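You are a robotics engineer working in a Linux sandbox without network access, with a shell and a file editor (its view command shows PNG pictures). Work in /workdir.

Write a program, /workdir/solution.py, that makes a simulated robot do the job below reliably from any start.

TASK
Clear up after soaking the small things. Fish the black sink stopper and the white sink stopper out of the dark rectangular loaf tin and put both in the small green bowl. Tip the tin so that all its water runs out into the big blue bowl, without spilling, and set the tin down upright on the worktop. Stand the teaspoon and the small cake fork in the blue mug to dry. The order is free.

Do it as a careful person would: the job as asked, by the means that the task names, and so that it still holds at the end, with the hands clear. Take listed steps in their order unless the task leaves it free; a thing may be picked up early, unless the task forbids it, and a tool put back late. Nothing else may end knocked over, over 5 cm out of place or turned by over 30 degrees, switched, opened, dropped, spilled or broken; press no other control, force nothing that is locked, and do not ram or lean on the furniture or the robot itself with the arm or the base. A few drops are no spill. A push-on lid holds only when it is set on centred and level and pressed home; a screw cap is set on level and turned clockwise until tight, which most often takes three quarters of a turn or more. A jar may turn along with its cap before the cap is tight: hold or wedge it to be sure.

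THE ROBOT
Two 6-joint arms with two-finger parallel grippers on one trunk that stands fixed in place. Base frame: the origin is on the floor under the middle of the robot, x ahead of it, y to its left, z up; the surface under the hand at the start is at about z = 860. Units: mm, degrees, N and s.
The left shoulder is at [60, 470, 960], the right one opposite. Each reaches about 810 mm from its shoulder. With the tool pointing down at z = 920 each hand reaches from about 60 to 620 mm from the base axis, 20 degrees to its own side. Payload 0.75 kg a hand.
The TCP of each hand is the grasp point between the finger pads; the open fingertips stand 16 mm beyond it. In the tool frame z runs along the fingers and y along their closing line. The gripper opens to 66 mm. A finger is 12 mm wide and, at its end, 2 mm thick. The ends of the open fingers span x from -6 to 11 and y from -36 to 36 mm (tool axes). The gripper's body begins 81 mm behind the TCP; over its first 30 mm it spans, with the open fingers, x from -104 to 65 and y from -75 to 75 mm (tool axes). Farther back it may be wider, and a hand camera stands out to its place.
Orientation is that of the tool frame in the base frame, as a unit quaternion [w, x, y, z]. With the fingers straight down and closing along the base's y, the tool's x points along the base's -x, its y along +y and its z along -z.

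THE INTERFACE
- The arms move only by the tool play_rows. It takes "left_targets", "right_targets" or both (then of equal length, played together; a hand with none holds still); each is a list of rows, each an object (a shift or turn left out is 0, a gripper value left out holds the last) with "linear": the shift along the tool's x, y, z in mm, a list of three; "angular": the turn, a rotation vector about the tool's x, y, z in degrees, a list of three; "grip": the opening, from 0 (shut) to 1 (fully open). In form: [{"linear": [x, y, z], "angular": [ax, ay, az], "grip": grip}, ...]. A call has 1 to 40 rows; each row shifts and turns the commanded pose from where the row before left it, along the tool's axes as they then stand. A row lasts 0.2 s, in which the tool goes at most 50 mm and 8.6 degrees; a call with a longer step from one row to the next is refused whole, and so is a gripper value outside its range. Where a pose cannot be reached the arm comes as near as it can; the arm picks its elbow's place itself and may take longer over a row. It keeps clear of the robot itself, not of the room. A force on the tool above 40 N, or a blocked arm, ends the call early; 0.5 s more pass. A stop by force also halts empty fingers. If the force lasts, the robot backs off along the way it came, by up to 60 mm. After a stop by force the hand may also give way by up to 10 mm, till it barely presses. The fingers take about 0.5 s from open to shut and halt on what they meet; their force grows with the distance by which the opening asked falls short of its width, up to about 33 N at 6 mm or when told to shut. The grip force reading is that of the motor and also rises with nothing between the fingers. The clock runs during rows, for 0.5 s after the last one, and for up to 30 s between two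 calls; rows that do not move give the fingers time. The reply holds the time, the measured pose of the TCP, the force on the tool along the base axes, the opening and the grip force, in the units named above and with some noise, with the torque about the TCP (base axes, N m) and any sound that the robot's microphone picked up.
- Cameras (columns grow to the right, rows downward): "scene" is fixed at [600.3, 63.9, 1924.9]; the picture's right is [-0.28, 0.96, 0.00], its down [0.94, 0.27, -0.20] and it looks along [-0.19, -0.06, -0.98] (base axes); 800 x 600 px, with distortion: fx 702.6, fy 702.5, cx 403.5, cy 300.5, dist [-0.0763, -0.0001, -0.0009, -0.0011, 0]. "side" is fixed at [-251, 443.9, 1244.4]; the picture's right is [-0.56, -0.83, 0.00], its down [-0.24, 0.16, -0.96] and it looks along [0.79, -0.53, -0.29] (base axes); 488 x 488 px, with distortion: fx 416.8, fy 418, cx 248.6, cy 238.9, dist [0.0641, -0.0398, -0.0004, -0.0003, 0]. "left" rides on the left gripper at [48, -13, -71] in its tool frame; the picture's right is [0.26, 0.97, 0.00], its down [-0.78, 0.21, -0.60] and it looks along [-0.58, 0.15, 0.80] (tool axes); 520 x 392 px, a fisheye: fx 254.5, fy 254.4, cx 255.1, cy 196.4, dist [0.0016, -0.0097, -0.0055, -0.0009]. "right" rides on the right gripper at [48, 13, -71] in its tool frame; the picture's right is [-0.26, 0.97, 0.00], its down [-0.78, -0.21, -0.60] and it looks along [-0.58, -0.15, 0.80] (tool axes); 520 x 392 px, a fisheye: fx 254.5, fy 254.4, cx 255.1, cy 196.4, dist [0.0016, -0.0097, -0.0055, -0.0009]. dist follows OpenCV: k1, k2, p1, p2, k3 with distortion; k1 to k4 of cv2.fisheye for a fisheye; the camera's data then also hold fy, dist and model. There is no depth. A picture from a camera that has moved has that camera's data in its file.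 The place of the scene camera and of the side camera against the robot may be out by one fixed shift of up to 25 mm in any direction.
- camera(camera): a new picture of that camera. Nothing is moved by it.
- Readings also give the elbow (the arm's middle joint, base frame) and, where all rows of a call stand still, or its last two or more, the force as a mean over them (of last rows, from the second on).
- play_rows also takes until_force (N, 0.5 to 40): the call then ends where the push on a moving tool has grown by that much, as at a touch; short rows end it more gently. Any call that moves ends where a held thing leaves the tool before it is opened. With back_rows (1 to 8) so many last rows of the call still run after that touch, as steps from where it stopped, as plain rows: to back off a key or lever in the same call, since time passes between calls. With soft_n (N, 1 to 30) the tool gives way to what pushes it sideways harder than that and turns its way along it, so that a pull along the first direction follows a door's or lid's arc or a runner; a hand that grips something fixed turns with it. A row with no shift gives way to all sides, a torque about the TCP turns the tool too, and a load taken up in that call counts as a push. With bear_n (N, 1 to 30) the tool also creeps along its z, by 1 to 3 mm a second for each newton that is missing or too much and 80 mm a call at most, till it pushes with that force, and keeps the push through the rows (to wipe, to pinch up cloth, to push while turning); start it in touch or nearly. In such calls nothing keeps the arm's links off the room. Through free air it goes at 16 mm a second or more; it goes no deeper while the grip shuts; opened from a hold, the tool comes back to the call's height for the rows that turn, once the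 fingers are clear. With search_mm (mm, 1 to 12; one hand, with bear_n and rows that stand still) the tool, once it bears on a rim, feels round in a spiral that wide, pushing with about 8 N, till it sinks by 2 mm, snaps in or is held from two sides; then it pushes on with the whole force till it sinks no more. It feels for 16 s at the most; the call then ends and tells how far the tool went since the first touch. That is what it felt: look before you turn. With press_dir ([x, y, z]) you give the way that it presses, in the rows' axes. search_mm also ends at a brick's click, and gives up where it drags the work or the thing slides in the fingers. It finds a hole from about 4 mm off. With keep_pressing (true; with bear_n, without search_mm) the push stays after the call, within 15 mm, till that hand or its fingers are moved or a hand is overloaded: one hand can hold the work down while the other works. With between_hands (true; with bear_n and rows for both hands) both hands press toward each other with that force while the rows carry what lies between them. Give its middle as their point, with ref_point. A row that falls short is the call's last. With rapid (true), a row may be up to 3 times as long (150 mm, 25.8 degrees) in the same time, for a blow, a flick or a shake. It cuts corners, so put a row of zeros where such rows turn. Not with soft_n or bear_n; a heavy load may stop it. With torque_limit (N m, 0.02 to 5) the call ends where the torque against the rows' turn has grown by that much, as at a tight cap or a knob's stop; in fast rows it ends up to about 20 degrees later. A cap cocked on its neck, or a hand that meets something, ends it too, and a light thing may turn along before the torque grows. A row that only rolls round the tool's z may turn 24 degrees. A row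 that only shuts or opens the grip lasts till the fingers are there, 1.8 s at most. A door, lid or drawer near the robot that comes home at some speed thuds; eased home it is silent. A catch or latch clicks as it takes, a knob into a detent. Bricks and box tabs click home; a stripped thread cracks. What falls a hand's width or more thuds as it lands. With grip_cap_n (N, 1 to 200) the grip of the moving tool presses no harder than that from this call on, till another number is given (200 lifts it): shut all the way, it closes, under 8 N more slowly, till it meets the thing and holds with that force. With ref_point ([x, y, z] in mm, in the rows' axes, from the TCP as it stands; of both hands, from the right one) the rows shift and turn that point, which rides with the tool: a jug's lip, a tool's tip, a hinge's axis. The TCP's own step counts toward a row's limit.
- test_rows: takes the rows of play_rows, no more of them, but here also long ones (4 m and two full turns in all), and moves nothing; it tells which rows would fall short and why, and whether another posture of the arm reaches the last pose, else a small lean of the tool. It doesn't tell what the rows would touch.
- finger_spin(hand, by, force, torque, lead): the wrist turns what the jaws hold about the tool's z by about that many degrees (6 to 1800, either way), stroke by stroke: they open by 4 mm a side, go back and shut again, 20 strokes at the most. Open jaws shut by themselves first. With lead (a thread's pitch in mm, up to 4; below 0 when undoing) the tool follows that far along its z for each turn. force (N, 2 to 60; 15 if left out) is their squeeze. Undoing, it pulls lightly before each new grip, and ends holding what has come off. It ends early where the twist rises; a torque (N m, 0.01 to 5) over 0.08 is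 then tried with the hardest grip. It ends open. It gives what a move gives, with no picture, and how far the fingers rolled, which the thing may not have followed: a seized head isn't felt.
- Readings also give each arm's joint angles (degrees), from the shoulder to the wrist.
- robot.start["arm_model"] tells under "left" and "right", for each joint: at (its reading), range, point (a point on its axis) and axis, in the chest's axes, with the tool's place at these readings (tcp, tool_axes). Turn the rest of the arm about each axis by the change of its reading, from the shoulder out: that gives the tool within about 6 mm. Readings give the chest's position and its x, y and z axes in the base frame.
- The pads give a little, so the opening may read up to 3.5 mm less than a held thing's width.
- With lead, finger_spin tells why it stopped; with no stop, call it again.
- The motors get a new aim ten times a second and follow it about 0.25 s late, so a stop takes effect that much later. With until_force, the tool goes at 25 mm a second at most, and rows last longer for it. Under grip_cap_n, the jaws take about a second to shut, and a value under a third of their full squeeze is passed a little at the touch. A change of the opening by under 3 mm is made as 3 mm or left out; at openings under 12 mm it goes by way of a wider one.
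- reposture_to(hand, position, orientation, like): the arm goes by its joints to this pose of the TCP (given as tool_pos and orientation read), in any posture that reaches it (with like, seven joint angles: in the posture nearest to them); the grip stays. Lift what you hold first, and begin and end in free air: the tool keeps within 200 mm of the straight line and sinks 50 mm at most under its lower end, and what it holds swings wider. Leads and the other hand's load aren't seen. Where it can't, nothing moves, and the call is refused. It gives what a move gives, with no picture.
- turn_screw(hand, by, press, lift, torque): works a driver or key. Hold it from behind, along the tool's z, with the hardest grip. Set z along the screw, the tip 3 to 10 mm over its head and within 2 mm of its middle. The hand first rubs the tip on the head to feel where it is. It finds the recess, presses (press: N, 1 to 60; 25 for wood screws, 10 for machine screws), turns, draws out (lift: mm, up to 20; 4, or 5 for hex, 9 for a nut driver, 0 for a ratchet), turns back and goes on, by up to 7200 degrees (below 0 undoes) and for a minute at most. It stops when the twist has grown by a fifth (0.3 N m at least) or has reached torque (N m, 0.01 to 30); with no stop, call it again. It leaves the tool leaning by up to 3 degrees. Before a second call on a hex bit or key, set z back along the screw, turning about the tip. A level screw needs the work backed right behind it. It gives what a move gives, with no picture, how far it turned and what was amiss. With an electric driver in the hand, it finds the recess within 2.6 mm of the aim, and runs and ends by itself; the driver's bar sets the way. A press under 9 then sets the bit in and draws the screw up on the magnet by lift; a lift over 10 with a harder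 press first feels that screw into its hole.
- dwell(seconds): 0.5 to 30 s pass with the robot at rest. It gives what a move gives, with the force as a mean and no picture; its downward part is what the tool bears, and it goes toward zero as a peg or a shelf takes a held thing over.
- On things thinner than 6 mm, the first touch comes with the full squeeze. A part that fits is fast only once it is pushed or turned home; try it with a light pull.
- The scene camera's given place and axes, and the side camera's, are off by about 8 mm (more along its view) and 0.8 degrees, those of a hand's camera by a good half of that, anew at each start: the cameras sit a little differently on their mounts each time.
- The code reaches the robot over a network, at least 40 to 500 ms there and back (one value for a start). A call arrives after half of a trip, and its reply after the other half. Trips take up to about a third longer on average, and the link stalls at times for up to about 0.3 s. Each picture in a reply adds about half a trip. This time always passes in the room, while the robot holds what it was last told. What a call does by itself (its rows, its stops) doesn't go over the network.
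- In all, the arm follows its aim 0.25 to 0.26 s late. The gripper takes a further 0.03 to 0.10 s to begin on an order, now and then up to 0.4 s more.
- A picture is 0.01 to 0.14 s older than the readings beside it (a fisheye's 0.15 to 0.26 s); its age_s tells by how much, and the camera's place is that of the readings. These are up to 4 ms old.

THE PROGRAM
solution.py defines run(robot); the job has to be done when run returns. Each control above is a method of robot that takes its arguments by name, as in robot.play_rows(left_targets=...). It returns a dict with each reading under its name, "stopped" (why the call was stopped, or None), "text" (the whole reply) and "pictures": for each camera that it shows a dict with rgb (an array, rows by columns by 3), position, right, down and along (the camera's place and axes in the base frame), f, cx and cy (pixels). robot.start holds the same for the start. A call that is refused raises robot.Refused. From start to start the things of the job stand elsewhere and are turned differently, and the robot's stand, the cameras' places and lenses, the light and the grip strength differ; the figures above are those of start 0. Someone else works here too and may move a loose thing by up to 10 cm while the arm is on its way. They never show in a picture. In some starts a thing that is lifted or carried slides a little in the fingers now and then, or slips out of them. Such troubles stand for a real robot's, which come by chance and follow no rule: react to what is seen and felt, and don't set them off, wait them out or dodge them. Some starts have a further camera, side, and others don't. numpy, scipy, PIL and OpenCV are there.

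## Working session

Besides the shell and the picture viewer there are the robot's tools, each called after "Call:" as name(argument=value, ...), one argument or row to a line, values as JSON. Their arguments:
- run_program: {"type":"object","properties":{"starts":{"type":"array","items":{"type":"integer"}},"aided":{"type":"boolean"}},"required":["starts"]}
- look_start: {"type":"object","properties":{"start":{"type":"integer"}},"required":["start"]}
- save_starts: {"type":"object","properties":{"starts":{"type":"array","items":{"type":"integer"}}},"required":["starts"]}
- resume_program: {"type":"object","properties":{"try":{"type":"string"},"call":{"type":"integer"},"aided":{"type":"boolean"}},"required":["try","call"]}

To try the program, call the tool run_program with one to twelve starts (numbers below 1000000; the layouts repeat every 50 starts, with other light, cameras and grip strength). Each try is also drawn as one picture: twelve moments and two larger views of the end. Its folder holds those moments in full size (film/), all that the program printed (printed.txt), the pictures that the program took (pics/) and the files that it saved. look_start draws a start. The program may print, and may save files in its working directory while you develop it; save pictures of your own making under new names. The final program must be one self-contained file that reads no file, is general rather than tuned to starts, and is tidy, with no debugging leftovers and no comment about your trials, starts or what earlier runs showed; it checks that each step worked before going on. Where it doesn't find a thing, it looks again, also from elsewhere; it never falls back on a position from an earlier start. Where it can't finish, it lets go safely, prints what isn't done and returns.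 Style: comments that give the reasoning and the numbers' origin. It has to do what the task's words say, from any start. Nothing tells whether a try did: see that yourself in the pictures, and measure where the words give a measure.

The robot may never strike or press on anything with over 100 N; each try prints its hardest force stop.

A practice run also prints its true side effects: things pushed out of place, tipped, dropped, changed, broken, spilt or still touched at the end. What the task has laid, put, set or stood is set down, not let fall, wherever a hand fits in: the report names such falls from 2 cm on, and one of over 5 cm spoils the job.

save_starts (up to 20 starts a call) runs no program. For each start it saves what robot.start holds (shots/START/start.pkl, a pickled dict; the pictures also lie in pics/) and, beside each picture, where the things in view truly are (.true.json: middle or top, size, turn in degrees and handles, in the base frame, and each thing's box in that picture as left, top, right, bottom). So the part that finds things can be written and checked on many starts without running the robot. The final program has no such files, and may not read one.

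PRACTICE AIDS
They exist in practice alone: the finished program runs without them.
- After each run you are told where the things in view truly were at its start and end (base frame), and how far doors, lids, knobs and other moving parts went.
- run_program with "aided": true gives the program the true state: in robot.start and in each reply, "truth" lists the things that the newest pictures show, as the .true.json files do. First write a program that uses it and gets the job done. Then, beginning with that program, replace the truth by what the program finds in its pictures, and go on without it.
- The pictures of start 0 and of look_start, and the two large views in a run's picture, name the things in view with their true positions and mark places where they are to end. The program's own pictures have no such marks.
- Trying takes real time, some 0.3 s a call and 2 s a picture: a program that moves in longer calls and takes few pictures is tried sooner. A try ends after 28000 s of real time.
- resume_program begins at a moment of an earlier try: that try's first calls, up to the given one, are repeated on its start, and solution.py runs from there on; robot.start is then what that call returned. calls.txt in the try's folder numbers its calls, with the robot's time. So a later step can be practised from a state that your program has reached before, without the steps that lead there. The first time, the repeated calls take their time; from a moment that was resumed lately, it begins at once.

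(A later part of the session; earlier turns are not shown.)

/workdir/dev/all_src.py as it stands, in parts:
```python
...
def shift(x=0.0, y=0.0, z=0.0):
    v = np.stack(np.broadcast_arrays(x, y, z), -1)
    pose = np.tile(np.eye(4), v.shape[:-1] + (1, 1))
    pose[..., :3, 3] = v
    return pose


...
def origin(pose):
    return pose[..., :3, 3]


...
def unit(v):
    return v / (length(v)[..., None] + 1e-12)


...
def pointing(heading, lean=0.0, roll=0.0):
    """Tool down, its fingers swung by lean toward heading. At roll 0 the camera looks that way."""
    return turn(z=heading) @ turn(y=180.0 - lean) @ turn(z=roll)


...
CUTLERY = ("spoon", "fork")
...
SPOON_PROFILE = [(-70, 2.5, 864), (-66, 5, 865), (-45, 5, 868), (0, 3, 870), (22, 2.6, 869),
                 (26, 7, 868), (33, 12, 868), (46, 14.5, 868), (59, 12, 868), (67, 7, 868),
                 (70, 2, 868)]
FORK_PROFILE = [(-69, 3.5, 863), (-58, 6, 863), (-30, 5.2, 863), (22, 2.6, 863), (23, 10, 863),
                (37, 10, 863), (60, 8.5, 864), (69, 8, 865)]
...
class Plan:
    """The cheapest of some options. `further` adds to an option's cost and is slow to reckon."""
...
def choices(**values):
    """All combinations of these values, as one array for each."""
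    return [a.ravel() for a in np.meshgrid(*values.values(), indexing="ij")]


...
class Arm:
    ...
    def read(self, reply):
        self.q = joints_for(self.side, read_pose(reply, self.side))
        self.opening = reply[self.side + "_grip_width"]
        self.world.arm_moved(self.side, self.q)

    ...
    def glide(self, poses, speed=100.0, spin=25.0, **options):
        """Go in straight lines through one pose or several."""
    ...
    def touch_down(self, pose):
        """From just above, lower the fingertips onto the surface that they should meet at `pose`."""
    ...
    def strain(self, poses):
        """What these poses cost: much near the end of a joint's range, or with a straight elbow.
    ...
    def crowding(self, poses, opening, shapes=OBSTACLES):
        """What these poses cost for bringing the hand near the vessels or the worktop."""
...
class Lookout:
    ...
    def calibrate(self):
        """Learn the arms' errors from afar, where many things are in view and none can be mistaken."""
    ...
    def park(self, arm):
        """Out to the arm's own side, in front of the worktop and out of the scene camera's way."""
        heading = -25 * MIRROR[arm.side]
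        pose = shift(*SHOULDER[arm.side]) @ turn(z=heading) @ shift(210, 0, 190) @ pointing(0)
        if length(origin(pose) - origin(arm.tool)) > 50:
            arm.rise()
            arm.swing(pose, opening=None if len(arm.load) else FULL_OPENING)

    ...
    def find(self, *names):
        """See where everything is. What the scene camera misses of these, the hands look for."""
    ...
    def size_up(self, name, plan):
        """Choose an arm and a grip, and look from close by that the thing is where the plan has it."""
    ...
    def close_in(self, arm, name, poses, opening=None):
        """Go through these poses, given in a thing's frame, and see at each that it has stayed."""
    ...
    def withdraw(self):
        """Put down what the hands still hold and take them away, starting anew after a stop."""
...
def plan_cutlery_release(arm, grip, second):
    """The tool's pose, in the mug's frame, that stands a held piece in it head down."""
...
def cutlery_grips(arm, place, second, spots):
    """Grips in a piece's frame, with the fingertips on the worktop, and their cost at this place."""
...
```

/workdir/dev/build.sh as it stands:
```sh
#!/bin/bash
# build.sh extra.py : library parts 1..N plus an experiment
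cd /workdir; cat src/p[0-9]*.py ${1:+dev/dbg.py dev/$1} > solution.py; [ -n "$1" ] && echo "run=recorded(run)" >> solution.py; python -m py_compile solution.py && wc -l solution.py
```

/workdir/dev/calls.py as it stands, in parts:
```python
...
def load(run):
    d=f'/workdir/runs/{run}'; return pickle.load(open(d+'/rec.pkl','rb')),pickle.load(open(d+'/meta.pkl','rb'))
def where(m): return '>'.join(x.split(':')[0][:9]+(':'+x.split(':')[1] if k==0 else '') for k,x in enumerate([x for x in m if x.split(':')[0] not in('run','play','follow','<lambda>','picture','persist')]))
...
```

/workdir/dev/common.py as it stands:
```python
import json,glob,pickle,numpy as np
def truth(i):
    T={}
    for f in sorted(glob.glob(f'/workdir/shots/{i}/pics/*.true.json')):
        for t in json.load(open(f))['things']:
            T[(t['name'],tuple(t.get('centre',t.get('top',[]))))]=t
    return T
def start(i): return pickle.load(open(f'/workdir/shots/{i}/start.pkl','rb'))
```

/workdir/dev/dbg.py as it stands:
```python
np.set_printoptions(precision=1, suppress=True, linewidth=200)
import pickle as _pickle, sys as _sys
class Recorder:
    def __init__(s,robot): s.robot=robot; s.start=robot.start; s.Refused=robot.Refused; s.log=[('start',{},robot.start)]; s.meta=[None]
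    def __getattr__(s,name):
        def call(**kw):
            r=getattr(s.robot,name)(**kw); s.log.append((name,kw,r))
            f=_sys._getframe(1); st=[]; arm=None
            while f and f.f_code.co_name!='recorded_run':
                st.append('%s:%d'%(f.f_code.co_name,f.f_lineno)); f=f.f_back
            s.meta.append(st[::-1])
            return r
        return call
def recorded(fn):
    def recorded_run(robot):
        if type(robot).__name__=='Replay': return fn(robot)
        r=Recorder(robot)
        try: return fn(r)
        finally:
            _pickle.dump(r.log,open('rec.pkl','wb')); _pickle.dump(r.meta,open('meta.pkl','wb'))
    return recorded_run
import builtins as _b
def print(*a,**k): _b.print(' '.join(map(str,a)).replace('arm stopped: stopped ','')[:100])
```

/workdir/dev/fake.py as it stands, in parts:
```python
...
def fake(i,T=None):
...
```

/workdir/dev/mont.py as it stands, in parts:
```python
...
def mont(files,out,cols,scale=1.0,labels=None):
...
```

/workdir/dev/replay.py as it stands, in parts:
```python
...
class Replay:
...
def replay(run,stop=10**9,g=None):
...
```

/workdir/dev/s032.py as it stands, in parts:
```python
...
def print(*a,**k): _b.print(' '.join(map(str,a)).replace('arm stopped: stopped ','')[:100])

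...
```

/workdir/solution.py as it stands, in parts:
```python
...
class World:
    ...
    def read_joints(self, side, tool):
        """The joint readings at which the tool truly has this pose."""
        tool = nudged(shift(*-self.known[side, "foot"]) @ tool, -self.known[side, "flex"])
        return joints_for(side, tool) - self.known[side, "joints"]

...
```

```bash
cd /workdir/dev; cat lib.py mont.py; cat > t23.py <<'E'
"""hand camera crops of held cutlery over the mug"""
from calls import *
from mont import mont
ims=[];lab=[]
for run in sorted(glob.glob('/workdir/runs/032*')):
    run=run.split('/')[-1]; L,M=load(run); prev=-9
    for i,(n,k,r) in enumerate(L):
        if n=='camera' and k['camera']!='scene' and any('stand_cut' in x for x in M[i]) and any('bring' in x for x in M[i]) and not any('close_in' in x for x in M[i]):
            im=r['pictures'][k['camera']]['rgb'][...,::-1]
            im=(255*(im/255.)**.7).astype('uint8')
            ims.append(cv2.resize(im[80:392,170:340],None,fx=1.25,fy=1.25,interpolation=cv2.INTER_CUBIC)); lab.append(f'{run[-2:]} {i} {k["camera"][0]}')
mont(ims,'z.png',8,1,lab)
E
python t23.py
```

```text
import glob,sys
src=''.join(open(f).read() for f in sorted(glob.glob('/workdir/src/p[0-9]*.py')))
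exec(compile(src,'src','exec'))
open('/workdir/dev/all_src.py','w').write(src)
from common import truth as _truth,start
from mont import mont
import pickle
np.set_printoptions(precision=1, suppress=True, linewidth=200)
def tdict(things):
    T={}; st=sorted([t for t in things if t['name']=='sink stopper'],key=lambda t:t['centre'][0])
    for t in things:
        n={'serving bowl':'big bowl','cereal bowl':'small bowl','blue mug':'mug','loaf tin':'tin','teaspoon':'spoon','cake fork':'fork','side plate':'plate'}.get(t['name'])
        if n: T[n]=np.r_[t.get('centre',t.get('top'))[:2],t['yaw']-90*(n=='fork') if n in PERIOD else 0]
    if len(st)==2:
        for n,t in zip(STOPPERS,st): T[n]=np.r_[t['centre'][:2],0]
    return T
def truth(i): return tdict(_truth(i).values())
import sys,cv2,numpy as np
def mont(files,out,cols,scale=1.0,labels=None):
    ims=[]
    for i,f in enumerate(files):
        im=cv2.imread(f) if isinstance(f,str) else f.copy()
        if scale!=1: im=cv2.resize(im,None,fx=scale,fy=scale,interpolation=cv2.INTER_AREA if scale<1 else cv2.INTER_CUBIC)
        if labels is not None: cv2.putText(im,str(labels[i]),(4,16),0,0.55,(0,255,255),2)
        ims.append(im)
    h=max(i.shape[0] for i in ims); w=max(i.shape[1] for i in ims)
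    rows=(len(ims)+cols-1)//cols
    M=np.zeros((rows*h,cols*w,3),np.uint8)
    for k,im in enumerate(ims):
        M[k//cols*h:k//cols*h+im.shape[0],k%cols*w:k%cols*w+im.shape[1]]=im
    cv2.imwrite(out,M)
```

View /workdir/dev/z.png

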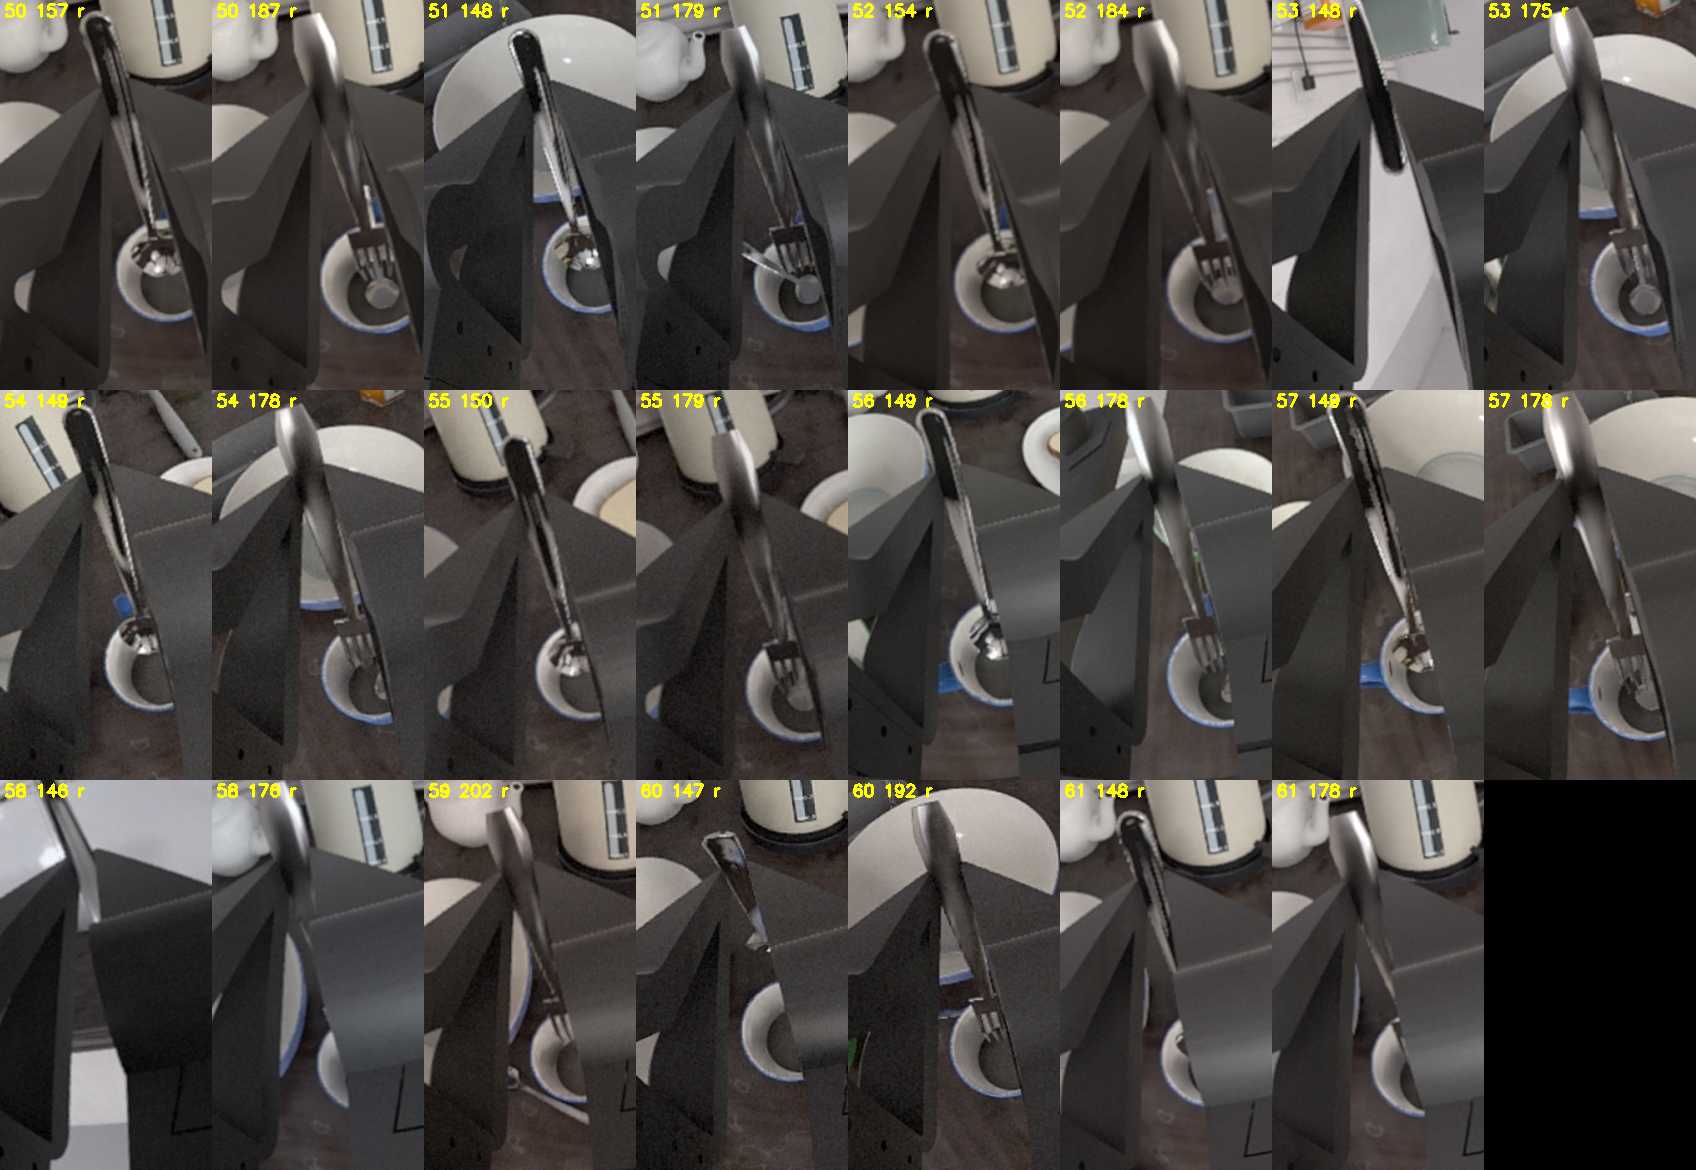

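```bash
cd /workdir/dev; cat replay.py; cat > t24.py <<'E'
import replay as R, numpy as np, pickle,sys
np.set_printoptions(precision=1,suppress=True,linewidth=200)
g=R.load(); g['print']=lambda *a,**k:None
L=g['Lookout']; orig=L.take_hold
run=sys.argv[1]; log=pickle.load(open(f'/workdir/runs/{run}/rec.pkl','rb'))
def th(s,arm,name,widths,balls):
    if name in('spoon','fork'):
        i=s.robot.i; t=[t for t in log[i][2]['truth'] if t['name']=={'spoon':'teaspoon','fork':'cake fork'}[name]][0]
        loc=g['inverse'](s.world[name])@arm.tool
        tips=g['apply'](loc,np.array([[3,13,16],[3,-13,16.]]))
        print(i,name,arm.side,'est',s.world.known[name],'true',t['centre'],t['yaw'],t['tilt'],'tips',tips.ravel(),'z',loc[:3,2].round(2).tolist(),'x',loc[:3,0].round(2).tolist(), 'w',log[i+1][2][arm.side+'_grip_width'])
    return orig(s,arm,name,widths,balls)
L.take_hold=th
R.replay(run,9999,g)
E
python t24.py 032_start59
```

```text
import sys,glob,pickle
class End(Exception): pass
class Replay:
    replay=True
    class Refused(Exception): pass
    def __init__(s,run,stop=10**9):
        s.log=pickle.load(open(f'/workdir/runs/{run}/rec.pkl','rb')); s.start=s.log[0][2]; s.i=0; s.stop=stop
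    def __getattr__(s,name):
        def call(**kw):
            s.i+=1
            if s.i>=len(s.log) or s.i>s.stop: raise End('end')
            while name!='camera' and s.log[s.i][0]=='camera': print('skip',s.i); s.i+=1
            n,k,r=s.log[s.i]
            if name=='camera' and k.get('camera')!=kw['camera']:
                print('reuse at',s.i); j=s.i
                while s.log[j][0]=='camera' and s.log[j][1]['camera']!=kw['camera']: j+=1
                if s.log[j][0]=='camera': s.i=j; return s.log[j][2]
                s.i-=1; return [x[2] for x in s.log[:s.i+1] if x[0]=='camera' and x[1]['camera']==kw['camera']][-1]
            if n!=name or k.get('camera')!=kw.get('camera'): raise End(f'diverged at {s.i}: {n} vs {name}')
            return r
        return call
def load():
    g={}; exec(compile(open('/workdir/solution.py').read(),'/workdir/solution.py','exec'),g); return g
def replay(run,stop=10**9,g=None):
    g=g or load()
    try: g['run'](Replay(run,stop))
    except Exception as e:
        print('ended:',type(e).__name__,e); tb=e.__traceback__; fr={}
        while tb: fr[tb.tb_frame.f_code.co_name]=tb.tb_frame.f_locals; tb=tb.tb_next
        return g,fr
    return g,None
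148 spoon left est [371.7  25.4  97.4] true [378.0, 36.0, 867.0] 98.0 0 tips [-42.2 -13.4 863.4 -42.2  12.5 861.4] z [-0.26, -0.07, -0.96] x [0.97, -0.02, -0.26] w 7.6
163 spoon right est [415.9   0.3 110.1] true [421.0, 1.0, 867.0] 111.0 5 tips [-57.7  11.3 864.2 -58.  -14.6 866. ] z [0.57, -0.06, -0.82] x [-0.82, -0.03, -0.57] w 8.0
182 spoon right est [447.9  34.9 437.7] true [453.0, 34.0, 867.0] 80.0 18 tips [-57.4  10.4 862.8 -57.7 -15.5 864.6] z [0.5, -0.07, -0.86] x [-0.87, -0.02, -0.5] w 0.0
197 fork right est [ 435.5 -237.7  270.4] true [440.0, -239.0, 863.0] 0.0 89 tips [-41.9  14.  860.2 -41.9 -12.  860.2] z [0.09, -0.0, -1.0] x [-1.0, -0.0, -0.09] w 8.7
229 spoon right est [459.7  32.6 434. ] true [463.0, 33.0, 867.0] 76.0 18 tips [-63.3  10.3 862.3 -63.5 -15.6 864.1] z [0.42, -0.07, -0.9] x [-0.91, -0.02, -0.42] w 0.0
253 spoon right est [455.6  36.4 442.3] true [460.0, 37.0, 867.0] 82.0 0 tips [-62.2  12.2 864.5 -62.3 -13.8 864.3] z [0.58, 0.0, -0.82] x [-0.82, 0.0, -0.58] w 0.0
```

```bash
cd /workdir/dev; cat e9.py; cat > e10.py <<'E'

def run(robot):
    lookout = Lookout(robot); world = lookout.world
    lookout.calibrate()
    arm = lookout.arms["right"]
    rng = np.random.default_rng(int(robot.start["right_tool_pos"][0] * 1000 + robot.start["left_tool_pos"][2] * 10) % 9999)
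    tn = {"spoon": "teaspoon", "fork": "cake fork"}
    def tr(name):
        t = [t for t in robot.log[-1][2]["truth"] if t["name"] == tn[name]]
        return np.r_[t[0]["centre"][:2], t[0]["yaw"], t[0]["tilt"]] if t else np.zeros(4)
    for trial in range(8):
        name = CUTLERY[trial % 2]
        try:
            lookout.find(name)
            spot = rng.choice([-55, -42, 0, 46]); lean = rng.choice([0, 20, 35])
            home = np.array([400, -200]) if name == "spoon" else np.array([450, -340])
            home = home + world.known["mug"][:2] - [550, -60]
            way = 50 * unit(home - world.known[name][:2] + rng.normal(0, 25, 2))
            prof = np.array(SPOON_PROFILE if name == "spoon" else FORK_PROFILE)
            top = np.interp(spot, prof[:, 0], prof[:, 2]) if spot < 30 else 862
            heading, roll = choices(heading=np.arange(0, 360, 15.0), roll=[0, 90, 180, 270])
            poses = pointing(heading, lean, roll)
            low = np.where(poses[:, 2, 0] < -0.05, 8, np.where(poses[:, 2, 0] > 0.05, -2, 3))
            poses = shift(spot, 0, top) @ poses @ shift(-low, 0, -16)
            def plan(a):
                tools = world[name] @ poses
                return Plan(poses, a.strain(tools) + a.strain(shift(*way) @ tools) + a.crowding(tools, 0)
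                            + a.crowding(shift(*way) @ tools, 0) + noise + 50 * (a is not arm))
            noise = rng.uniform(0, 1.5, len(poses))
            arm, grip = lookout.size_up(name, plan)
            lookout.close_in(arm, name, shift(z=[90, 45, 12]) @ grip, 26)
            arm.grip(0)
            a = tr(name)
            arm.touch_down(world[name] @ grip)
            b = tr(name); t0 = arm.tool
            arm.glide([shift(z=-5) @ t0, shift(*way, -5) @ t0], speed=30)
            F = robot.log[-1][2]["right_contact_force"]
            c = tr(name); t1 = arm.tool
            lookout.park(arm)
            d = tr(name)
            _b.print(name, spot, "lean", lean, "z", grip[:2, 2].round(1), "x", grip[:3, 0].round(1), "way(own)", world[name][:2, :2].T @ way, "touch", b - a,
                     "hand", origin(t1) - origin(t0), "piece", c - b, "after", d - c, "F", F)
        except Setback as s:
            print(name, s); lookout.withdraw()
E
./build.sh e10.py
```

```text
# take the tin too high once, as if it had slid, and feel that only at a later leg
_take=Lookout.take_hold; _S={'n':0,'skip':0}
def _th(s,arm,name,widths,balls):
    if name=='tin' and _S['n']==0:
        k=int(s.world.known['tin'][1]+20)//50%3; d=[40,25,25][k]
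        _S['n']=1; t=arm.tool; arm.glide(shift(z=12)@t@shift(z=-d)); arm.retrim(); arm.glide(t@shift(z=-d))
        _take(s,arm,name,(0,20),balls); arm.load=carried(inverse(t)@s.world[name],balls); arm.taken_at=t
        _S['skip']=[0,2,5][k]; print('shallow',d,arm.opening,_S['skip'])
    else: _take(s,arm,name,widths,balls)
Lookout.take_hold=_th
_slide=has_slid
def has_slid(arm):
    if _S['skip']>0: _S['skip']-=1; return False
    return _slide(arm)
CHORES={k:v for k,v in CHORES.items() if k not in CUTLERY}
1515 solution.py
```

Call:
run_program(
  starts=[50,52],
  aided=true,
)

```text
start 50: the program ran to its end; ended at 237 s after 113 calls; force stops 0; side effects: small fork is still touched; picture: runs/033_start50/film.png
truly, at the start (base frame, mm): sink stopper middle [480.0, 330.0, 877.0], turned -90.0 degrees; cereal bowl middle [364.0, 133.0, 894.0], turned 78.0 degrees; sink stopper middle [580.0, 330.0, 877.0], turned -90.0 degrees; loaf tin middle [530.0, 330.0, 895.0], turned 0.0 degrees; serving bowl middle [595.0, 120.0, 910.0], turned -90.0 degrees; dark worktop top [660.0, 100.0, 860.0], turned -90.0 degrees; teaspoon middle [420.0, -183.0, 867.0], turned -72.0 degrees; blue mug top [550.0, -60.0, 867.0], turned 0.0 degrees; cake fork middle [490.0, -289.0, 863.0], turned 0.0 degrees; tumbler middle [430.0, -650.0, 906.0], turned -90.0 degrees; kitchen scale tare button middle [524.0, -685.0, 879.0], slid to -0.0 (shut 0.0, open 2.0)
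truly, at the end (base frame, mm): sink stopper middle [480.0, 330.0, 877.0], turned -90.0 degrees; cereal bowl middle [364.0, 133.0, 894.0], turned 78.0 degrees; sink stopper middle [580.0, 330.0, 877.0], turned -90.0 degrees; loaf tin middle [530.0, 330.0, 895.0], turned 0.0 degrees; serving bowl middle [595.0, 120.0, 910.0], turned -90.0 degrees; dark worktop top [660.0, 100.0, 860.0], turned -90.0 degrees; teaspoon middle [371.0, -194.0, 867.0], turned -90.0 degrees; blue mug top [550.0, -60.0, 867.0], turned 0.0 degrees; cake fork middle [422.0, -337.0, 863.0], turned -1.0 degrees; tumbler middle [430.0, -650.0, 906.0], turned -90.0 degrees; slice of bread middle [664.0, -211.0, 873.0]; side plate middle [665.0, -210.0, 870.0], turned -90.0 degrees; kitchen scale middle [610.0, -630.0, 869.0], turned -90.0 degrees; kitchen scale tare button middle [524.0, -685.0, 879.0], slid to -0.0 (shut 0.0, open 2.0); mug middle [568.0, -60.0, 907.0], turned 0.0 degrees; sponge middle [780.0, -410.0, 876.0]
truly, parts that move: kitchen scale tare button slides from 0 (shut) to 2 (open) mm: -0 at the start, -0 to -0 on the way, -0 at the end; kettle switch turns from 0 (shut) to 14 (open) degrees: 0 at the start, 0 to 0 on the way, 0 at the end; right base cupboard door turns from 0 (shut) to 108 (open) degrees: 0 at the start, 0 to 0 on the way, 0 at the end; top drawer slides from 0 (shut) to 595 (open) mm: 0 at the start, 0 to 0 on the way, 0 at the end; kettle lid turns from 0 (shut) to 82 (open) degrees: -0 at the start, -0 to -0 on the way, -0 at the end
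spoon -42 lean 0 z [0. 0.] x [-0.7 -0.7 -0. ] way(own) [38.2 32.3] touch [ 1.  0. -1.  2.] hand [ 41.7 -25.3  -0.3] piece [ 41. -25.   0.   3.] after [ 0. -2.  0. -5.] F [-7.2, -1.7, 6.1]
fork there is no way to take the fork
spoon -55 lean 20 z [0.1 0.3] x [-0.2 -0.9 -0.3] way(own) [-44.5 -22.8] touch [-1.  1.  1. 18.] hand [-30.4  29.6  -2.3] piece [-5.  9.  0.  0.] after [0. 0. 0. 0.] F [0.5, -4.4, 2.5]
fork 0 lean 20 z [ 0.1 -0.3] x [ 0.2 -0.9  0.3] way(own) [ 14.4 -47.9] touch [ 0. -1.  0.  0.] hand [-42.4 -12.5  -0.7] piece [-42. -12.   2.   0.] after [-1.  0.  0.  0.] F [19.4, 7.0, 11.3]
spoon 46 lean 0 z [-0. -0.] x [-1.  0.  0.] way(own) [-21.5 -45.1] touch [0. 0. 0. 0.] hand [-29.4  13.9  -0. ] piece [-15.   8.  -7.  -9.] after [-10.   6.  -5.  14.] F [18.6, 1.7, 9.6]
fork the right arm can't go that way
While withdrawing: the right arm can't go that way
While withdrawing: the right arm can't go that way
While withdrawing: the right arm can't go that way
While withdrawing: the right arm can't go that way
While withdrawing: the right arm can't go that way
spoon the right arm can't go that way
While withdrawing: the right arm can't go that way
While withdrawing: the right arm can't go that way
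While withdrawing: the right arm can't go that way
While withdrawing: the right arm can't go that way
While withdrawing: the right arm can't go that way
fork the right arm can't go that way
While withdrawing: the right arm can't go that way
While withdrawing: the right arm can't go that way
While withdrawing: the right arm can't go that way
While withdrawing: the right arm can't go that way
While withdrawing: the right arm can't go that way

start 52: the program ran to its end; ended at 296 s after 140 calls; force stops 0; side effects: none; picture: runs/033_start52/film.png
truly, at the start (base frame, mm): sink stopper middle [480.0, 280.0, 877.0], turned -90.0 degrees; cereal bowl middle [360.0, 89.0, 894.0], turned -94.0 degrees; sink stopper middle [580.0, 280.0, 877.0], turned -90.0 degrees; loaf tin middle [530.0, 280.0, 895.0], turned 0.0 degrees; serving bowl middle [595.0, 70.0, 910.0], turned -90.0 degrees; dark worktop top [660.0, 50.0, 860.0], turned -90.0 degrees; teaspoon middle [390.0, -276.0, 867.0], turned 128.0 degrees; blue mug top [550.0, -110.0, 867.0], turned 0.0 degrees; cake fork middle [490.0, -339.0, 863.0], turned 0.0 degrees; tumbler middle [430.0, -700.0, 906.0], turned -90.0 degrees; kitchen scale tare button middle [524.0, -735.0, 879.0], slid to -0.0 (shut 0.0, open 2.0)
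truly, at the end (base frame, mm): sink stopper middle [480.0, 280.0, 877.0], turned -90.0 degrees; cereal bowl middle [360.0, 89.0, 894.0], turned -94.0 degrees; sink stopper middle [580.0, 280.0, 877.0], turned -90.0 degrees; loaf tin middle [530.0, 280.0, 895.0], turned 0.0 degrees; serving bowl middle [595.0, 70.0, 910.0], turned -90.0 degrees; dark worktop top [660.0, 50.0, 860.0], turned -90.0 degrees; teaspoon middle [381.0, -239.0, 867.0], turned 115.0 degrees; blue mug top [550.0, -110.0, 867.0], turned 0.0 degrees; cake fork middle [468.0, -406.0, 863.0], turned 1.0 degrees; tumbler middle [430.0, -700.0, 906.0], turned -90.0 degrees; kitchen scale tare button middle [524.0, -735.0, 879.0], slid to -0.0 (shut 0.0, open 2.0)
truly, parts that move: kitchen scale tare button slides from 0 (shut) to 2 (open) mm: -0 at the start, -0 to -0 on the way, -0 at the end; toaster browning dial turns from 0 (shut) to 250 (open) degrees: 100 at the start, 100 to 100 on the way, 100 at the end; kettle switch turns from 0 (shut) to 14 (open) degrees: 0 at the start, 0 to 0 on the way, 0 at the end; top drawer slides from 0 (shut) to 595 (open) mm: 0 at the start, 0 to 0 on the way, 0 at the end
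spoon the spoon isn't where it was
fork 0 lean 20 z [-0.2  0.2] x [ 0.7 -0.7 -0.3] way(own) [ 21.3 -45.3] touch [3. 1. 0. 0.] hand [-38.5 -18.6  -0.4] piece [-37. -16.   3.   0.] after [-7. -2.  0.  0.] F [15.5, 4.5, 8.2]
spoon 0 lean 20 z [-0.2  0.2] x [ 0.7 -0.7 -0.3] way(own) [-50.    0.6] touch [ 2.  0.  0. 17.] hand [ 25.6 -42.  -10.5] piece [-2. -9. -3.  1.] after [0. 0. 0. 0.] F [7.6, 7.5, 1.2]
fork 46 lean 0 z [0. 0.] x [ 0.5 -0.9  0. ] way(own) [49.8  4.7] touch [1. 0. 0. 1.] hand [  7.8 -44.7  -0.1] piece [  8. -45.   0.   0.] after [-1. -2. -2. -1.] F [-11.3, 2.4, 6.0]
spoon -55 lean 20 z [0.3 0.1] x [0.9 0.2 0.3] way(own) [-49.5  -7. ] touch [ -1.   0.   0. -14.] hand [ 26.3 -37.6   0. ] piece [ 25. -39.   0.   0.] after [ 1. -3.  0.  1.] F [-15.8, 0.0, 5.6]
fork -42 lean 0 z [-0.  0.] x [0.5 0.9 0. ] way(own) [-49.7   5.5] touch [1. 0. 0. 0.] hand [ 6.6 44.1 -0.3] piece [ 7. 43.  0.  0.] after [-1.  1.  0.  0.] F [-13.9, -8.9, 5.3]
spoon -55 lean 20 z [0.3 0.1] x [-0.3  1.  -0. ] way(own) [40.6 29.1] touch [ 0. -1.  0. -2.] hand [-34.4  20.5  -0.2] piece [-35.  22.   0.   0.] after [-5.  2. -1. -3.] F [16.5, -0.5, 11.4]
fork -42 lean 0 z [0. 0.] x [ 0. -1.  0.] way(own) [49.8  4.7] touch [1. 1. 0. 0.] hand [  7.5 -41.2   0.1] piece [  7. -42.   0.   0.] after [-4. -6.  0.  0.] F [12.4, 7.8, 9.8]
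```

```bash
cd /workdir/dev; cp ../solution.py s033.py; python calls.py 033_start50 95 113 fork | cut -c1-200; cat > t25.py <<'E'
import replay as R, numpy as np, pickle,sys
np.set_printoptions(precision=1,suppress=True,linewidth=200)
g=R.load(); g['print']=lambda *a,**k:None
A=g['Arm']; orig=A.glide; n=[0]
def gl(s,poses,*a,**k):
    try: return orig(s,poses,*a,**k)
    except g['Setback'] as e:
        n[0]+=1
        if n[0]<3: print(s.robot.i,e,'cmd',s.command,'trim',s.trim,'q',s.q,'off',s.world.known[s.side,'joints'],'\n',s.world.read_joints(s.side,np.reshape(poses,(-1,4,4))))
        raise
A.glide=gl
g['recorded']=lambda f:f
import builtins
class RR(R.Replay): pass
r=R.Replay(sys.argv[1]); 
class P:
    pass
try: g['run'](r)
except Exception as e: print(type(e),e)
E
python t25.py 033_start50 2>&1 | cut -c1-250 | tail -20
```

```text
95 size_up:1032>swing t200 n38 [376,-242,1060] lag [0,-2,4,0,-1,0] q [53,-14,117,-46,52,-159] w 65.8 F [-1,0,5] [ 449 -302  863] y-1 t89 
97 close_in:1041>glide t204 n15 [434,-335,967] lag [-2,-1,0,0,0,0] q [37,4,111,-41,63,-169] w 25.7 F [-10,-8,-2] [ 449 -302  863] y-1 t89 
99 close_in:1041>glide t206 n8 [440,-333,925] lag [1,0,4,0,-1,0] q [36,9,113,-44,57,-163] w 25.7 F [0,3,6] [ 449 -302  863] y-1 t89 
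101 close_in:1041>glide t208 n7 [436,-335,888] lag [2,0,7,0,-1,0] q [36,12,117,-46,52,-158] w 25.5 F [2,2,8] [ 449 -302  863] y-1 t90 
103 grip:794 t210 n2 [436,-335,886] lag [1,0,4,0,-1,0] q [36,13,117,-46,52,-158] w 0.0 F [0,0,5] [ 449 -302  863] y-1 t89 
104 touch_dow:775>glide t212 n7 [440,-334,879] lag [5,2,19,0,-3,0] q [36,14,117,-49,50,-155] w 0.0 F [-7,1,24] [ 453 -302  863] y-1 t90 
105 touch_dow:779 t213 n1 [440,-334,880] lag [0,0,1,0,0,0] q [36,14,117,-49,50,-156] w 0.0 F [1,4,6] [ 453 -302  863] y-1 t90 
106 glide:748 t216 n13 [410,-367,880] lag [5,4,5,0,-1,1] q [35,7,128,-53,46,-152] w 0.0 F [10,10,6] [ 424 -334  863] y-1 t90 
109 find:959>outlooks>swing t227 n13 [343,286,1133] lag [-3,4,0,0,0,0] q [36,-16,95,-5,81,8] w 66.0 F [-7,8,-7] [ 422 -336  863] y-1 t90 
111 find:959>outlooks>swing t232 n9 [397,421,1130] lag [-2,1,0,-1,0,0] q [2,-8,87,11,93,-54] w 66.0 F [-12,0,-11] [ 422 -336  863] y-1 t90 
113 find:963>park>swing t237 n15 [255,572,1150] lag [4,3,-4,-1,0,0] q [-26,-24,96,-2,108,1] w 66.0 F [12,4,9] [ 422 -337  863] y-1 t90 
spoon -42 lean 0 z [0. 0.] x [-0.7 -0.7 -0. ] way(own) [38.2 32.3] touch [0. 0. 0. 0.] hand [ 41.7 -25.3  -0.3] piece [0. 0. 0. 0.] after [0. 0. 0. 0.] F [2.9, 3.6, 6.1]
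spoon -55 lean 20 z [0.1 0.3] x [-0.2 -0.9 -0.3] way(own) [-44.5 -22.8] touch [0. 0. 0. 0.] hand [-30.4  29.6  -2.3] piece [0. 0. 0. 0.] after [0. 0. 0. 0.] F [2.9, 3.6, 6.1]
fork 0 lean 20 z [ 0.1 -0.3] x [ 0.2 -0.9  0.3] way(own) [ 14.4 -47.9] touch [0. 0. 0. 0.] hand [-42.4 -12.5  -0.7] piece [0. 0. 0. 0.] after [0. 0. 0. 0.] F [2.9, 3.6, 6.1]
spoon 46 lean 0 z [-0. -0.] x [-1.  0.  0.] way(own) [-21.5 -45.1] touch [0. 0. 0. 0.] hand [-29.4  13.9  -0. ] piece [0. 0. 0. 0.] after [0. 0. 0. 0.] F [2.9, 3.6, 6.1]
106 the right arm can't go that way cmd [  34.5    7.1  128.6  -52.3   45.7 -152.1] trim [-0.3  0.1  0.8  0.7 -0.3  0.1] q [  34.8    7.   127.8  -53.    46.  -152.2] off [-0.9 -0.2  0.5  1.6  2.5 -1.4] 
 [[  34.8   -5.6  117.6  -42.1   62.1 -171.8]
 [  34.8   -8.9  109.2  -39.2   71.2  180.3]]
106 the right arm can't go that way cmd [  34.5    7.1  128.6  -52.3   45.7 -152.1] trim [-0.3  0.1  0.8  0.7 -0.3  0.1] q [  34.8    7.   127.8  -53.    46.  -152.2] off [-0.9 -0.2  0.5  1.6  2.5 -1.4] 
 [[  34.8   -5.6  117.6  -42.1   62.1 -171.8]
 [  34.8   -8.9  109.2  -39.2   71.2  180.3]]
```

```bash
cd /workdir/runs; grep -c "can't go that way" */printed.txt | grep -v ':0'; cat */printed.txt | grep -E '^(spoon|fork|tin|black stopper|white stopper|looking round|While withdrawing):' | cut -c1-70 | sort | uniq -c | sort -rn | head -40; python -c "import numpy; print(numpy.__version__)"
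```

```text
033_start50/printed.txt:18
     32 spoon: there is no way to take the spoon
     15 spoon: the spoon isn't where it was
     15 While withdrawing: the right arm can't go that way
      9 tin: it has slid in the fingers
      7 white stopper: the white stopper isn't where it was
      7 spoon: the spoon has moved
      7 While withdrawing: the left arm stopped in row 7 (left hand): the forc
      6 spoon: the fingers didn't get hold of the spoon
      6 fork: there is no way to take the fork
      6 black stopper: there is no way to take the black stopper
      5 spoon: it has slipped out of the right hand
      3 fork: the fork isn't where it was
      2 tin: it has slipped out of the left hand
      1 white stopper: the white stopper has moved
      1 tin: the tin has moved
      1 tin: the left arm stopped in row 9 (left hand): the force on the tool 
      1 tin: the left arm stopped in row 8 (left hand): the force on the tool 
      1 tin: the big bowl isn't where it was
      1 tin: no camera finds the tin
      1 spoon: it isn't seen in the mug
      1 spoon: it has slipped out of the left hand
      1 fork: the fork has moved
      1 fork: the fingers didn't get hold of the fork
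      1 fork: it has slipped out of the right hand
      1 black stopper: there is no way to reach into the small bowl
      1 While withdrawing: the left arm stopped in row 8 (left hand): the forc
2.3.5
```

```bash
cd /workdir/dev; nproc; cat > t24.py <<'E'
import replay as R, numpy as np, pickle,sys,glob,os
from multiprocessing import Pool
np.set_printoptions(precision=1,suppress=True,linewidth=200)
def one(run):
    g={}; exec(compile(open(f's{run[:3]}.py').read(),'s','exec'),g); g['print']=lambda *a,**k:None
    L=g['Lookout']; orig=L.take_hold; out=[]
    log=pickle.load(open(f'/workdir/runs/{run}/rec.pkl','rb'))
    def th(s,arm,name,widths,balls):
        if name in('spoon','fork'):
            i=s.robot.i; t=[t for t in log[i][2]['truth'] if t['name']=={'spoon':'teaspoon','fork':'cake fork'}[name]][0]
            loc=g['inverse'](s.world[name])@arm.tool
            tips=g['apply'](loc,np.array([[3,13,16],[3,-13,16.]]))
            ws=[]
            for n,k,r in log[i+1:]:
                if n=='play_rows':
                    if ws and list(k.values())[0][0].get('grip'): break
                    ws.append(r[arm.side+'_grip_width'])
            out.append('%s %d %s %s spot %d y %.1f z %.1f %.1f lean %d sway %d roll %d tilt %d w %.1f>%.1f'%(run,i,name,arm.side[0],tips[:,0].mean(),tips[:,1].mean(),*(tips[:,2]-860),np.degrees(np.arcsin(loc[0,2])),np.degrees(np.arcsin(loc[1,2])),0 if loc[0,0]<0 else 180,t['tilt'],ws[0],ws[-1]))
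        return orig(s,arm,name,widths,balls)
    L.take_hold=th
    try: g['run'](R.Replay(run))
    except Exception as e: out.append(f'{run} {type(e).__name__} {e}')
    return out
if __name__=='__main__':
    runs=[os.path.basename(d) for a in sys.argv[1:] for d in sorted(glob.glob(f'/workdir/runs/{a}*')) if os.path.exists(d+'/rec.pkl')]
    with Pool(4) as p:
        for o in p.imap(one,runs): print('\n'.join(o),flush=True)
E
OMP_NUM_THREADS=1 timeout 570 python t24.py 019 022 025 028 029 032 > grips.txt 2>&1; awk '$3=="spoon"' grips.txt | sort -k6,6n | cut -c1-110; grep -v -E 'spoon|fork' grips.txt
```

```text
2
019_start10 120 spoon r spot -44 y -0.7 z 0.8 3.0 lean 15 sway -4 roll 0 tilt 0 w 7.2>7.2
019_start11 102 spoon r spot -43 y -0.7 z 3.0 3.1 lean 15 sway 0 roll 0 tilt 0 w 7.6>7.6
019_start29 119 spoon r spot -43 y 1.7 z 4.3 4.3 lean 35 sway 0 roll 0 tilt 0 w 7.6>7.6
022_start19 136 spoon r spot -43 y -0.3 z -1.7 -1.9 lean 9 sway 0 roll 0 tilt 0 w 7.3>7.3
019_start22 150 spoon r spot -42 y 0.8 z 8.8 4.5 lean -15 sway -9 roll 180 tilt 0 w 7.0>0.0
019_start22 165 spoon r spot -42 y -0.7 z 8.3 3.6 lean -15 sway -10 roll 180 tilt 13 w 7.0>7.0
019_start33 123 spoon r spot -42 y 0.1 z -1.6 0.4 lean -4 sway -4 roll 0 tilt 0 w 7.3>7.3
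019_start5 146 spoon r spot -42 y -0.5 z 4.0 1.6 lean 9 sway 5 roll 0 tilt 0 w 6.9>0.0
019_start7 141 spoon r spot -42 y -0.1 z 2.4 2.4 lean 14 sway 0 roll 0 tilt 0 w 7.6>7.2
022_start11 137 spoon r spot -42 y -0.6 z 0.3 0.4 lean 15 sway 0 roll 0 tilt 0 w 7.6>7.6
022_start14 138 spoon r spot -42 y -1.1 z 1.9 2.0 lean 15 sway 0 roll 0 tilt 0 w 7.6>7.2
022_start17 144 spoon r spot -42 y -0.7 z 3.6 3.5 lean 14 sway 0 roll 180 tilt 0 w 7.8>7.8
019_start12 123 spoon r spot -41 y 1.1 z 3.0 -1.6 lean 0 sway 10 roll 0 tilt 0 w 7.1>7.0
019_start31 121 spoon r spot -41 y 1.0 z 3.3 5.6 lean -10 sway 4 roll 180 tilt 0 w 7.4>7.4
019_start39 121 spoon r spot -41 y -0.3 z 3.3 -1.3 lean -4 sway 10 roll 0 tilt 0 w 0.0>0.0
019_start9 118 spoon r spot -41 y -1.7 z 1.2 3.4 lean 20 sway -4 roll 0 tilt 0 w 7.6>7.7
022_start13 138 spoon r spot -41 y -1.3 z -1.1 -1.1 lean 9 sway 0 roll 0 tilt 0 w 7.6>7.6
022_start15 146 spoon r spot -41 y -1.1 z 2.3 2.4 lean 10 sway 0 roll 0 tilt 13 w 7.1>7.1
022_start16 135 spoon r spot -41 y -0.6 z 1.1 1.2 lean 15 sway 0 roll 0 tilt 0 w 7.3>7.3
022_start18 140 spoon r spot -41 y 0.9 z 4.4 4.6 lean 9 sway 0 roll 180 tilt 0 w 7.7>7.7
019_start20 120 spoon r spot -40 y 0.6 z 3.1 0.7 lean 5 sway 5 roll 0 tilt 0 w 7.1>7.1
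019_start39 136 spoon r spot -40 y 0.3 z 4.7 7.2 lean -14 sway 5 roll 180 tilt 18 w 7.3>7.3
```

```bash
cd /workdir/dev; cat fake.py; cat common.py; cat sub.py
```

```text
from lib import *
from common import truth as _truth
class Rb: pass
def fake(i,T=None):
    r=Rb(); r.start=start(i); K=Lookout(r)
    T=T or truth(i)
    if 'plate' not in T: T['plate']=T['tin']*[1,1,0]+[135,-540,0]
    if 'mug' not in T: T['mug']=T['tin']*[1,1,0]+[20,-390,0]
    y=[t['yaw'] for t in _truth(i).values() if t['name']=='blue mug']; T['mug'][2]=y[0] if y else 0
    for n,v in T.items(): K.world.note(n,v)
    return K,T
import json,glob,pickle,numpy as np
def truth(i):
    T={}
    for f in sorted(glob.glob(f'/workdir/shots/{i}/pics/*.true.json')):
        for t in json.load(open(f))['things']:
            T[(t['name'],tuple(t.get('centre',t.get('top',[]))))]=t
    return T
def start(i): return pickle.load(open(f'/workdir/shots/{i}/start.pkl','rb'))
import glob
def sub(n,a,b,count=1):
    f=glob.glob('/workdir/src/p%02d_*.py'%n)[0]; s=open(f).read(); assert s.count(a)==count,(f,a,s.count(a)); open(f,'w').write(s.replace(a,b))
```

```bash
cd /workdir/dev; cat > t26.py <<'E'
from fake import *
import time
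for i in range(40):
    K,T=fake(i); out=[]
    for name in CUTLERY:
        second=name=='fork'; res=[]
        for spots in ([-42],[-56],[-30]):
            best=None
            for arm in K.arms.values():
                grips,cost=cutlery_grips(arm,K.world[name],second,np.array(spots))
                p=Plan(grips,cost,lambda grip: plan_cutlery_release(arm,grip,second).cost)
                if best is None or p.cost<best[0].cost: best=p,arm
            p,arm=best; g=p.option
            res.append('%5.1f %s'%(p.cost,arm.side[0])+(' l%3d s%2d r%d'%(np.degrees(np.arcsin(g[0,2])),round(np.degrees(np.arcsin(g[1,2]))),g[0,0]>0) if g is not None else ' '*12))
        out.append(' |'.join(res[:3 if name=='spoon' else 1]))
    print('%2d'%i,*out,sep=' || ',flush=True)
E
OMP_NUM_THREADS=1 timeout 560 python t26.py
```

```text
 0 ||   0.0 r l  5 s 0 r0 |  1.1 r l  0 s 0 r0 |  1.1 r l  5 s 0 r1 ||   0.0 r l  0 s 0 r0
 1 ||   0.0 r l  5 s 0 r0 |  1.1 r l  0 s 0 r0 |  1.1 r l  9 s 0 r0 ||   0.0 r l  0 s 0 r0
 2 ||   0.0 r l  5 s 0 r0 |  1.1 r l  0 s 0 r0 |  1.0 r l  9 s 0 r0 ||   0.0 r l  0 s 0 r0
 3 ||   0.3 r l 15 s 0 r1 |  1.2 r l  9 s 0 r0 |  1.7 r l 15 s 4 r1 ||   0.0 r l  0 s 0 r0
 4 ||   0.0 r l  5 s 0 r0 |  1.1 r l  0 s 0 r0 |  1.0 r l  9 s 0 r0 ||   0.0 r l  0 s 0 r0
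 5 ||   2.2 r l  5 s 4 r0 |  3.1 r l  0 s 4 r0 |  3.4 r l  5 s 4 r1 ||   0.2 r l -4 s 0 r0
 6 ||   0.0 r l  5 s 0 r0 |  1.1 r l  0 s 0 r0 |  1.1 r l  9 s 0 r0 ||   0.2 r l -4 s 0 r0
 7 ||   0.0 r l  5 s 0 r0 |  1.1 r l  0 s 0 r0 |  1.0 r l  9 s 0 r0 ||   0.2 r l -4 s 0 r0
 8 ||   0.6 r l-10 s 0 r1 |  2.1 r l-15 s 0 r1 |  2.1 r l -4 s 4 r1 ||   0.0 r l  0 s 0 r0
 9 ||   2.2 r l 20 s-4 r1 |  2.9 r l 20 s-4 r0 |  3.6 r l 25 s-4 r1 ||   0.0 r l  0 s 0 r0
10 ||   0.7 r l  9 s-4 r0 |  1.6 r l  9 s-4 r1 |  1.7 r l  9 s-4 r0 ||   0.0 r l  0 s 0 r0
11 ||   0.0 r l  5 s 0 r0 |  1.1 r l  0 s 0 r0 |  1.0 r l  9 s 0 r0 ||   0.0 r l  0 s 0 r0
12 ||   6.1 r l-15 s 4 r1 |  8.1 r l-15 s 4 r1 |  7.2 r l-10 s 4 r1 ||   0.0 r l  0 s 0 r0
13 ||   0.1 r l  5 s 0 r0 |  1.1 r l  0 s 0 r0 |  1.1 r l  9 s 0 r0 ||   0.2 r l -4 s 0 r1
14 ||   0.0 r l  5 s 0 r0 |  1.1 r l  0 s 0 r0 |  1.1 r l  5 s 0 r1 ||   0.2 r l -4 s 0 r0
15 ||   0.2 r l  9 s 0 r0 |  1.2 r l  5 s 0 r0 |  1.3 r l  9 s 0 r0 ||   0.2 r l -4 s 0 r1
16 ||   0.0 r l  5 s 0 r0 |  1.1 r l  0 s 0 r0 |  1.1 r l  9 s 0 r0 ||   0.0 r l  0 s 0 r0
17 ||   0.0 r l  5 s 0 r0 |  1.1 r l  0 s 0 r0 |  1.0 r l  9 s 0 r0 ||   0.0 r l  0 s 0 r0
18 ||   0.2 r l  5 s 0 r1 |  1.4 r l  0 s 0 r1 |  1.1 r l  5 s 0 r1 ||   0.0 r l  0 s 0 r0
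19 ||   0.0 r l  5 s 0 r0 |  1.1 r l -4 s 0 r0 |  1.1 r l  5 s 0 r1 ||   0.0 r l  0 s 0 r0
20 ||   0.8 r l-10 s 0 r1 |  2.1 r l-10 s 4 r1 |  2.1 r l -4 s 4 r1 ||   0.1 r l -4 s 0 r0
21 ||   0.0 r l  5 s 0 r0 |  1.1 r l  0 s 0 r0 |  1.0 r l  9 s 0 r0 ||   0.0 r l  0 s 0 r0
22 ||   6.0 r l-19 s-4 r1 |  7.5 r l-24 s-4 r1 |  7.2 r l-15 s-4 r1 ||   1.2 r l-15 s 4 r1
23 ||   0.0 r l  5 s 0 r0 |  1.1 r l  0 s 0 r0 |  1.0 r l  9 s 0 r0 ||   0.0 r l  0 s 0 r0
24 ||   0.1 r l  5 s 0 r1 |  1.3 r l  0 s 0 r1 |  1.1 r l  5 s 0 r1 ||   0.0 r l  0 s 0 r0
25 ||   0.2 r l  0 s 0 r1 |  1.4 r l -4 s 0 r1 |  1.1 r l  0 s 0 r1 ||   0.0 r l  0 s 0 r0
26 ||   0.0 r l  5 s 0 r0 |  1.1 r l  0 s 0 r0 |  1.0 r l  9 s 0 r0 ||   0.0 r l  0 s 0 r0
27 ||   0.5 r l -4 s 0 r1 |  1.7 r l-10 s 0 r1 |  1.6 r l  0 s 0 r1 ||   0.3 r l -4 s 0 r1
28 ||   0.0 r l  5 s 0 r0 |  1.1 r l  0 s 0 r0 |  1.1 r l  9 s 0 r0 ||   0.0 r l  0 s 0 r0
29 ||   1.5 r l 29 s 3 r1 |  1.8 r l 29 s 0 r0 |  4.0 r l 34 s 3 r0 ||   0.0 r l  0 s 0 r0
30 ||   1.2 r l 15 s 0 r0 |  2.2 r l  9 s 0 r0 |  2.3 r l 15 s 0 r0 ||   1.2 r l-15 s 4 r1
31 ||   1.5 r l-15 s 4 r1 |  2.9 r l-10 s 4 r0 |  2.9 r l -4 s 4 r1 ||   0.0 r l  0 s 0 r0
32 ||   0.0 r l  5 s 0 r0 |  1.1 r l  0 s 0 r0 |  1.1 r l  9 s 0 r0 ||   0.0 r l  0 s 0 r0
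33 ||   1.5 r l-10 s 0 r1 |  3.1 r l-15 s 0 r1 |  2.6 r l  0 s 0 r0 ||   0.4 r l -4 s 0 r0
34 ||   0.7 l l 25 s 0 r0 |  1.7 l l 20 s 0 r0 |  1.7 l l 25 s 0 r0 ||   0.0 r l  0 s 0 r0
35 ||   0.0 r l  5 s 0 r0 |  1.1 r l  0 s 0 r0 |  1.1 r l  9 s 0 r0 ||   0.0 r l  0 s 0 r0
36 ||   0.5 r l -4 s 0 r1 |  1.7 r l-10 s 0 r1 |  1.6 r l -4 s 0 r1 ||   1.2 r l-15 s 4 r1
37 ||   0.0 r l  5 s 0 r0 |  1.1 r l  0 s 0 r0 |  1.1 r l  5 s 0 r1 ||   0.2 r l -4 s 0 r0
38 ||   0.0 r l  5 s 0 r0 |  1.1 r l  0 s 0 r0 |  1.1 r l  9 s 0 r0 ||   0.0 r l  0 s 0 r0
39 ||   2.9 r l-15 s 4 r1 |  4.6 r l-10 s 4 r0 |  4.3 r l-10 s 4 r1 ||   0.0 r l  0 s 0 r0
```

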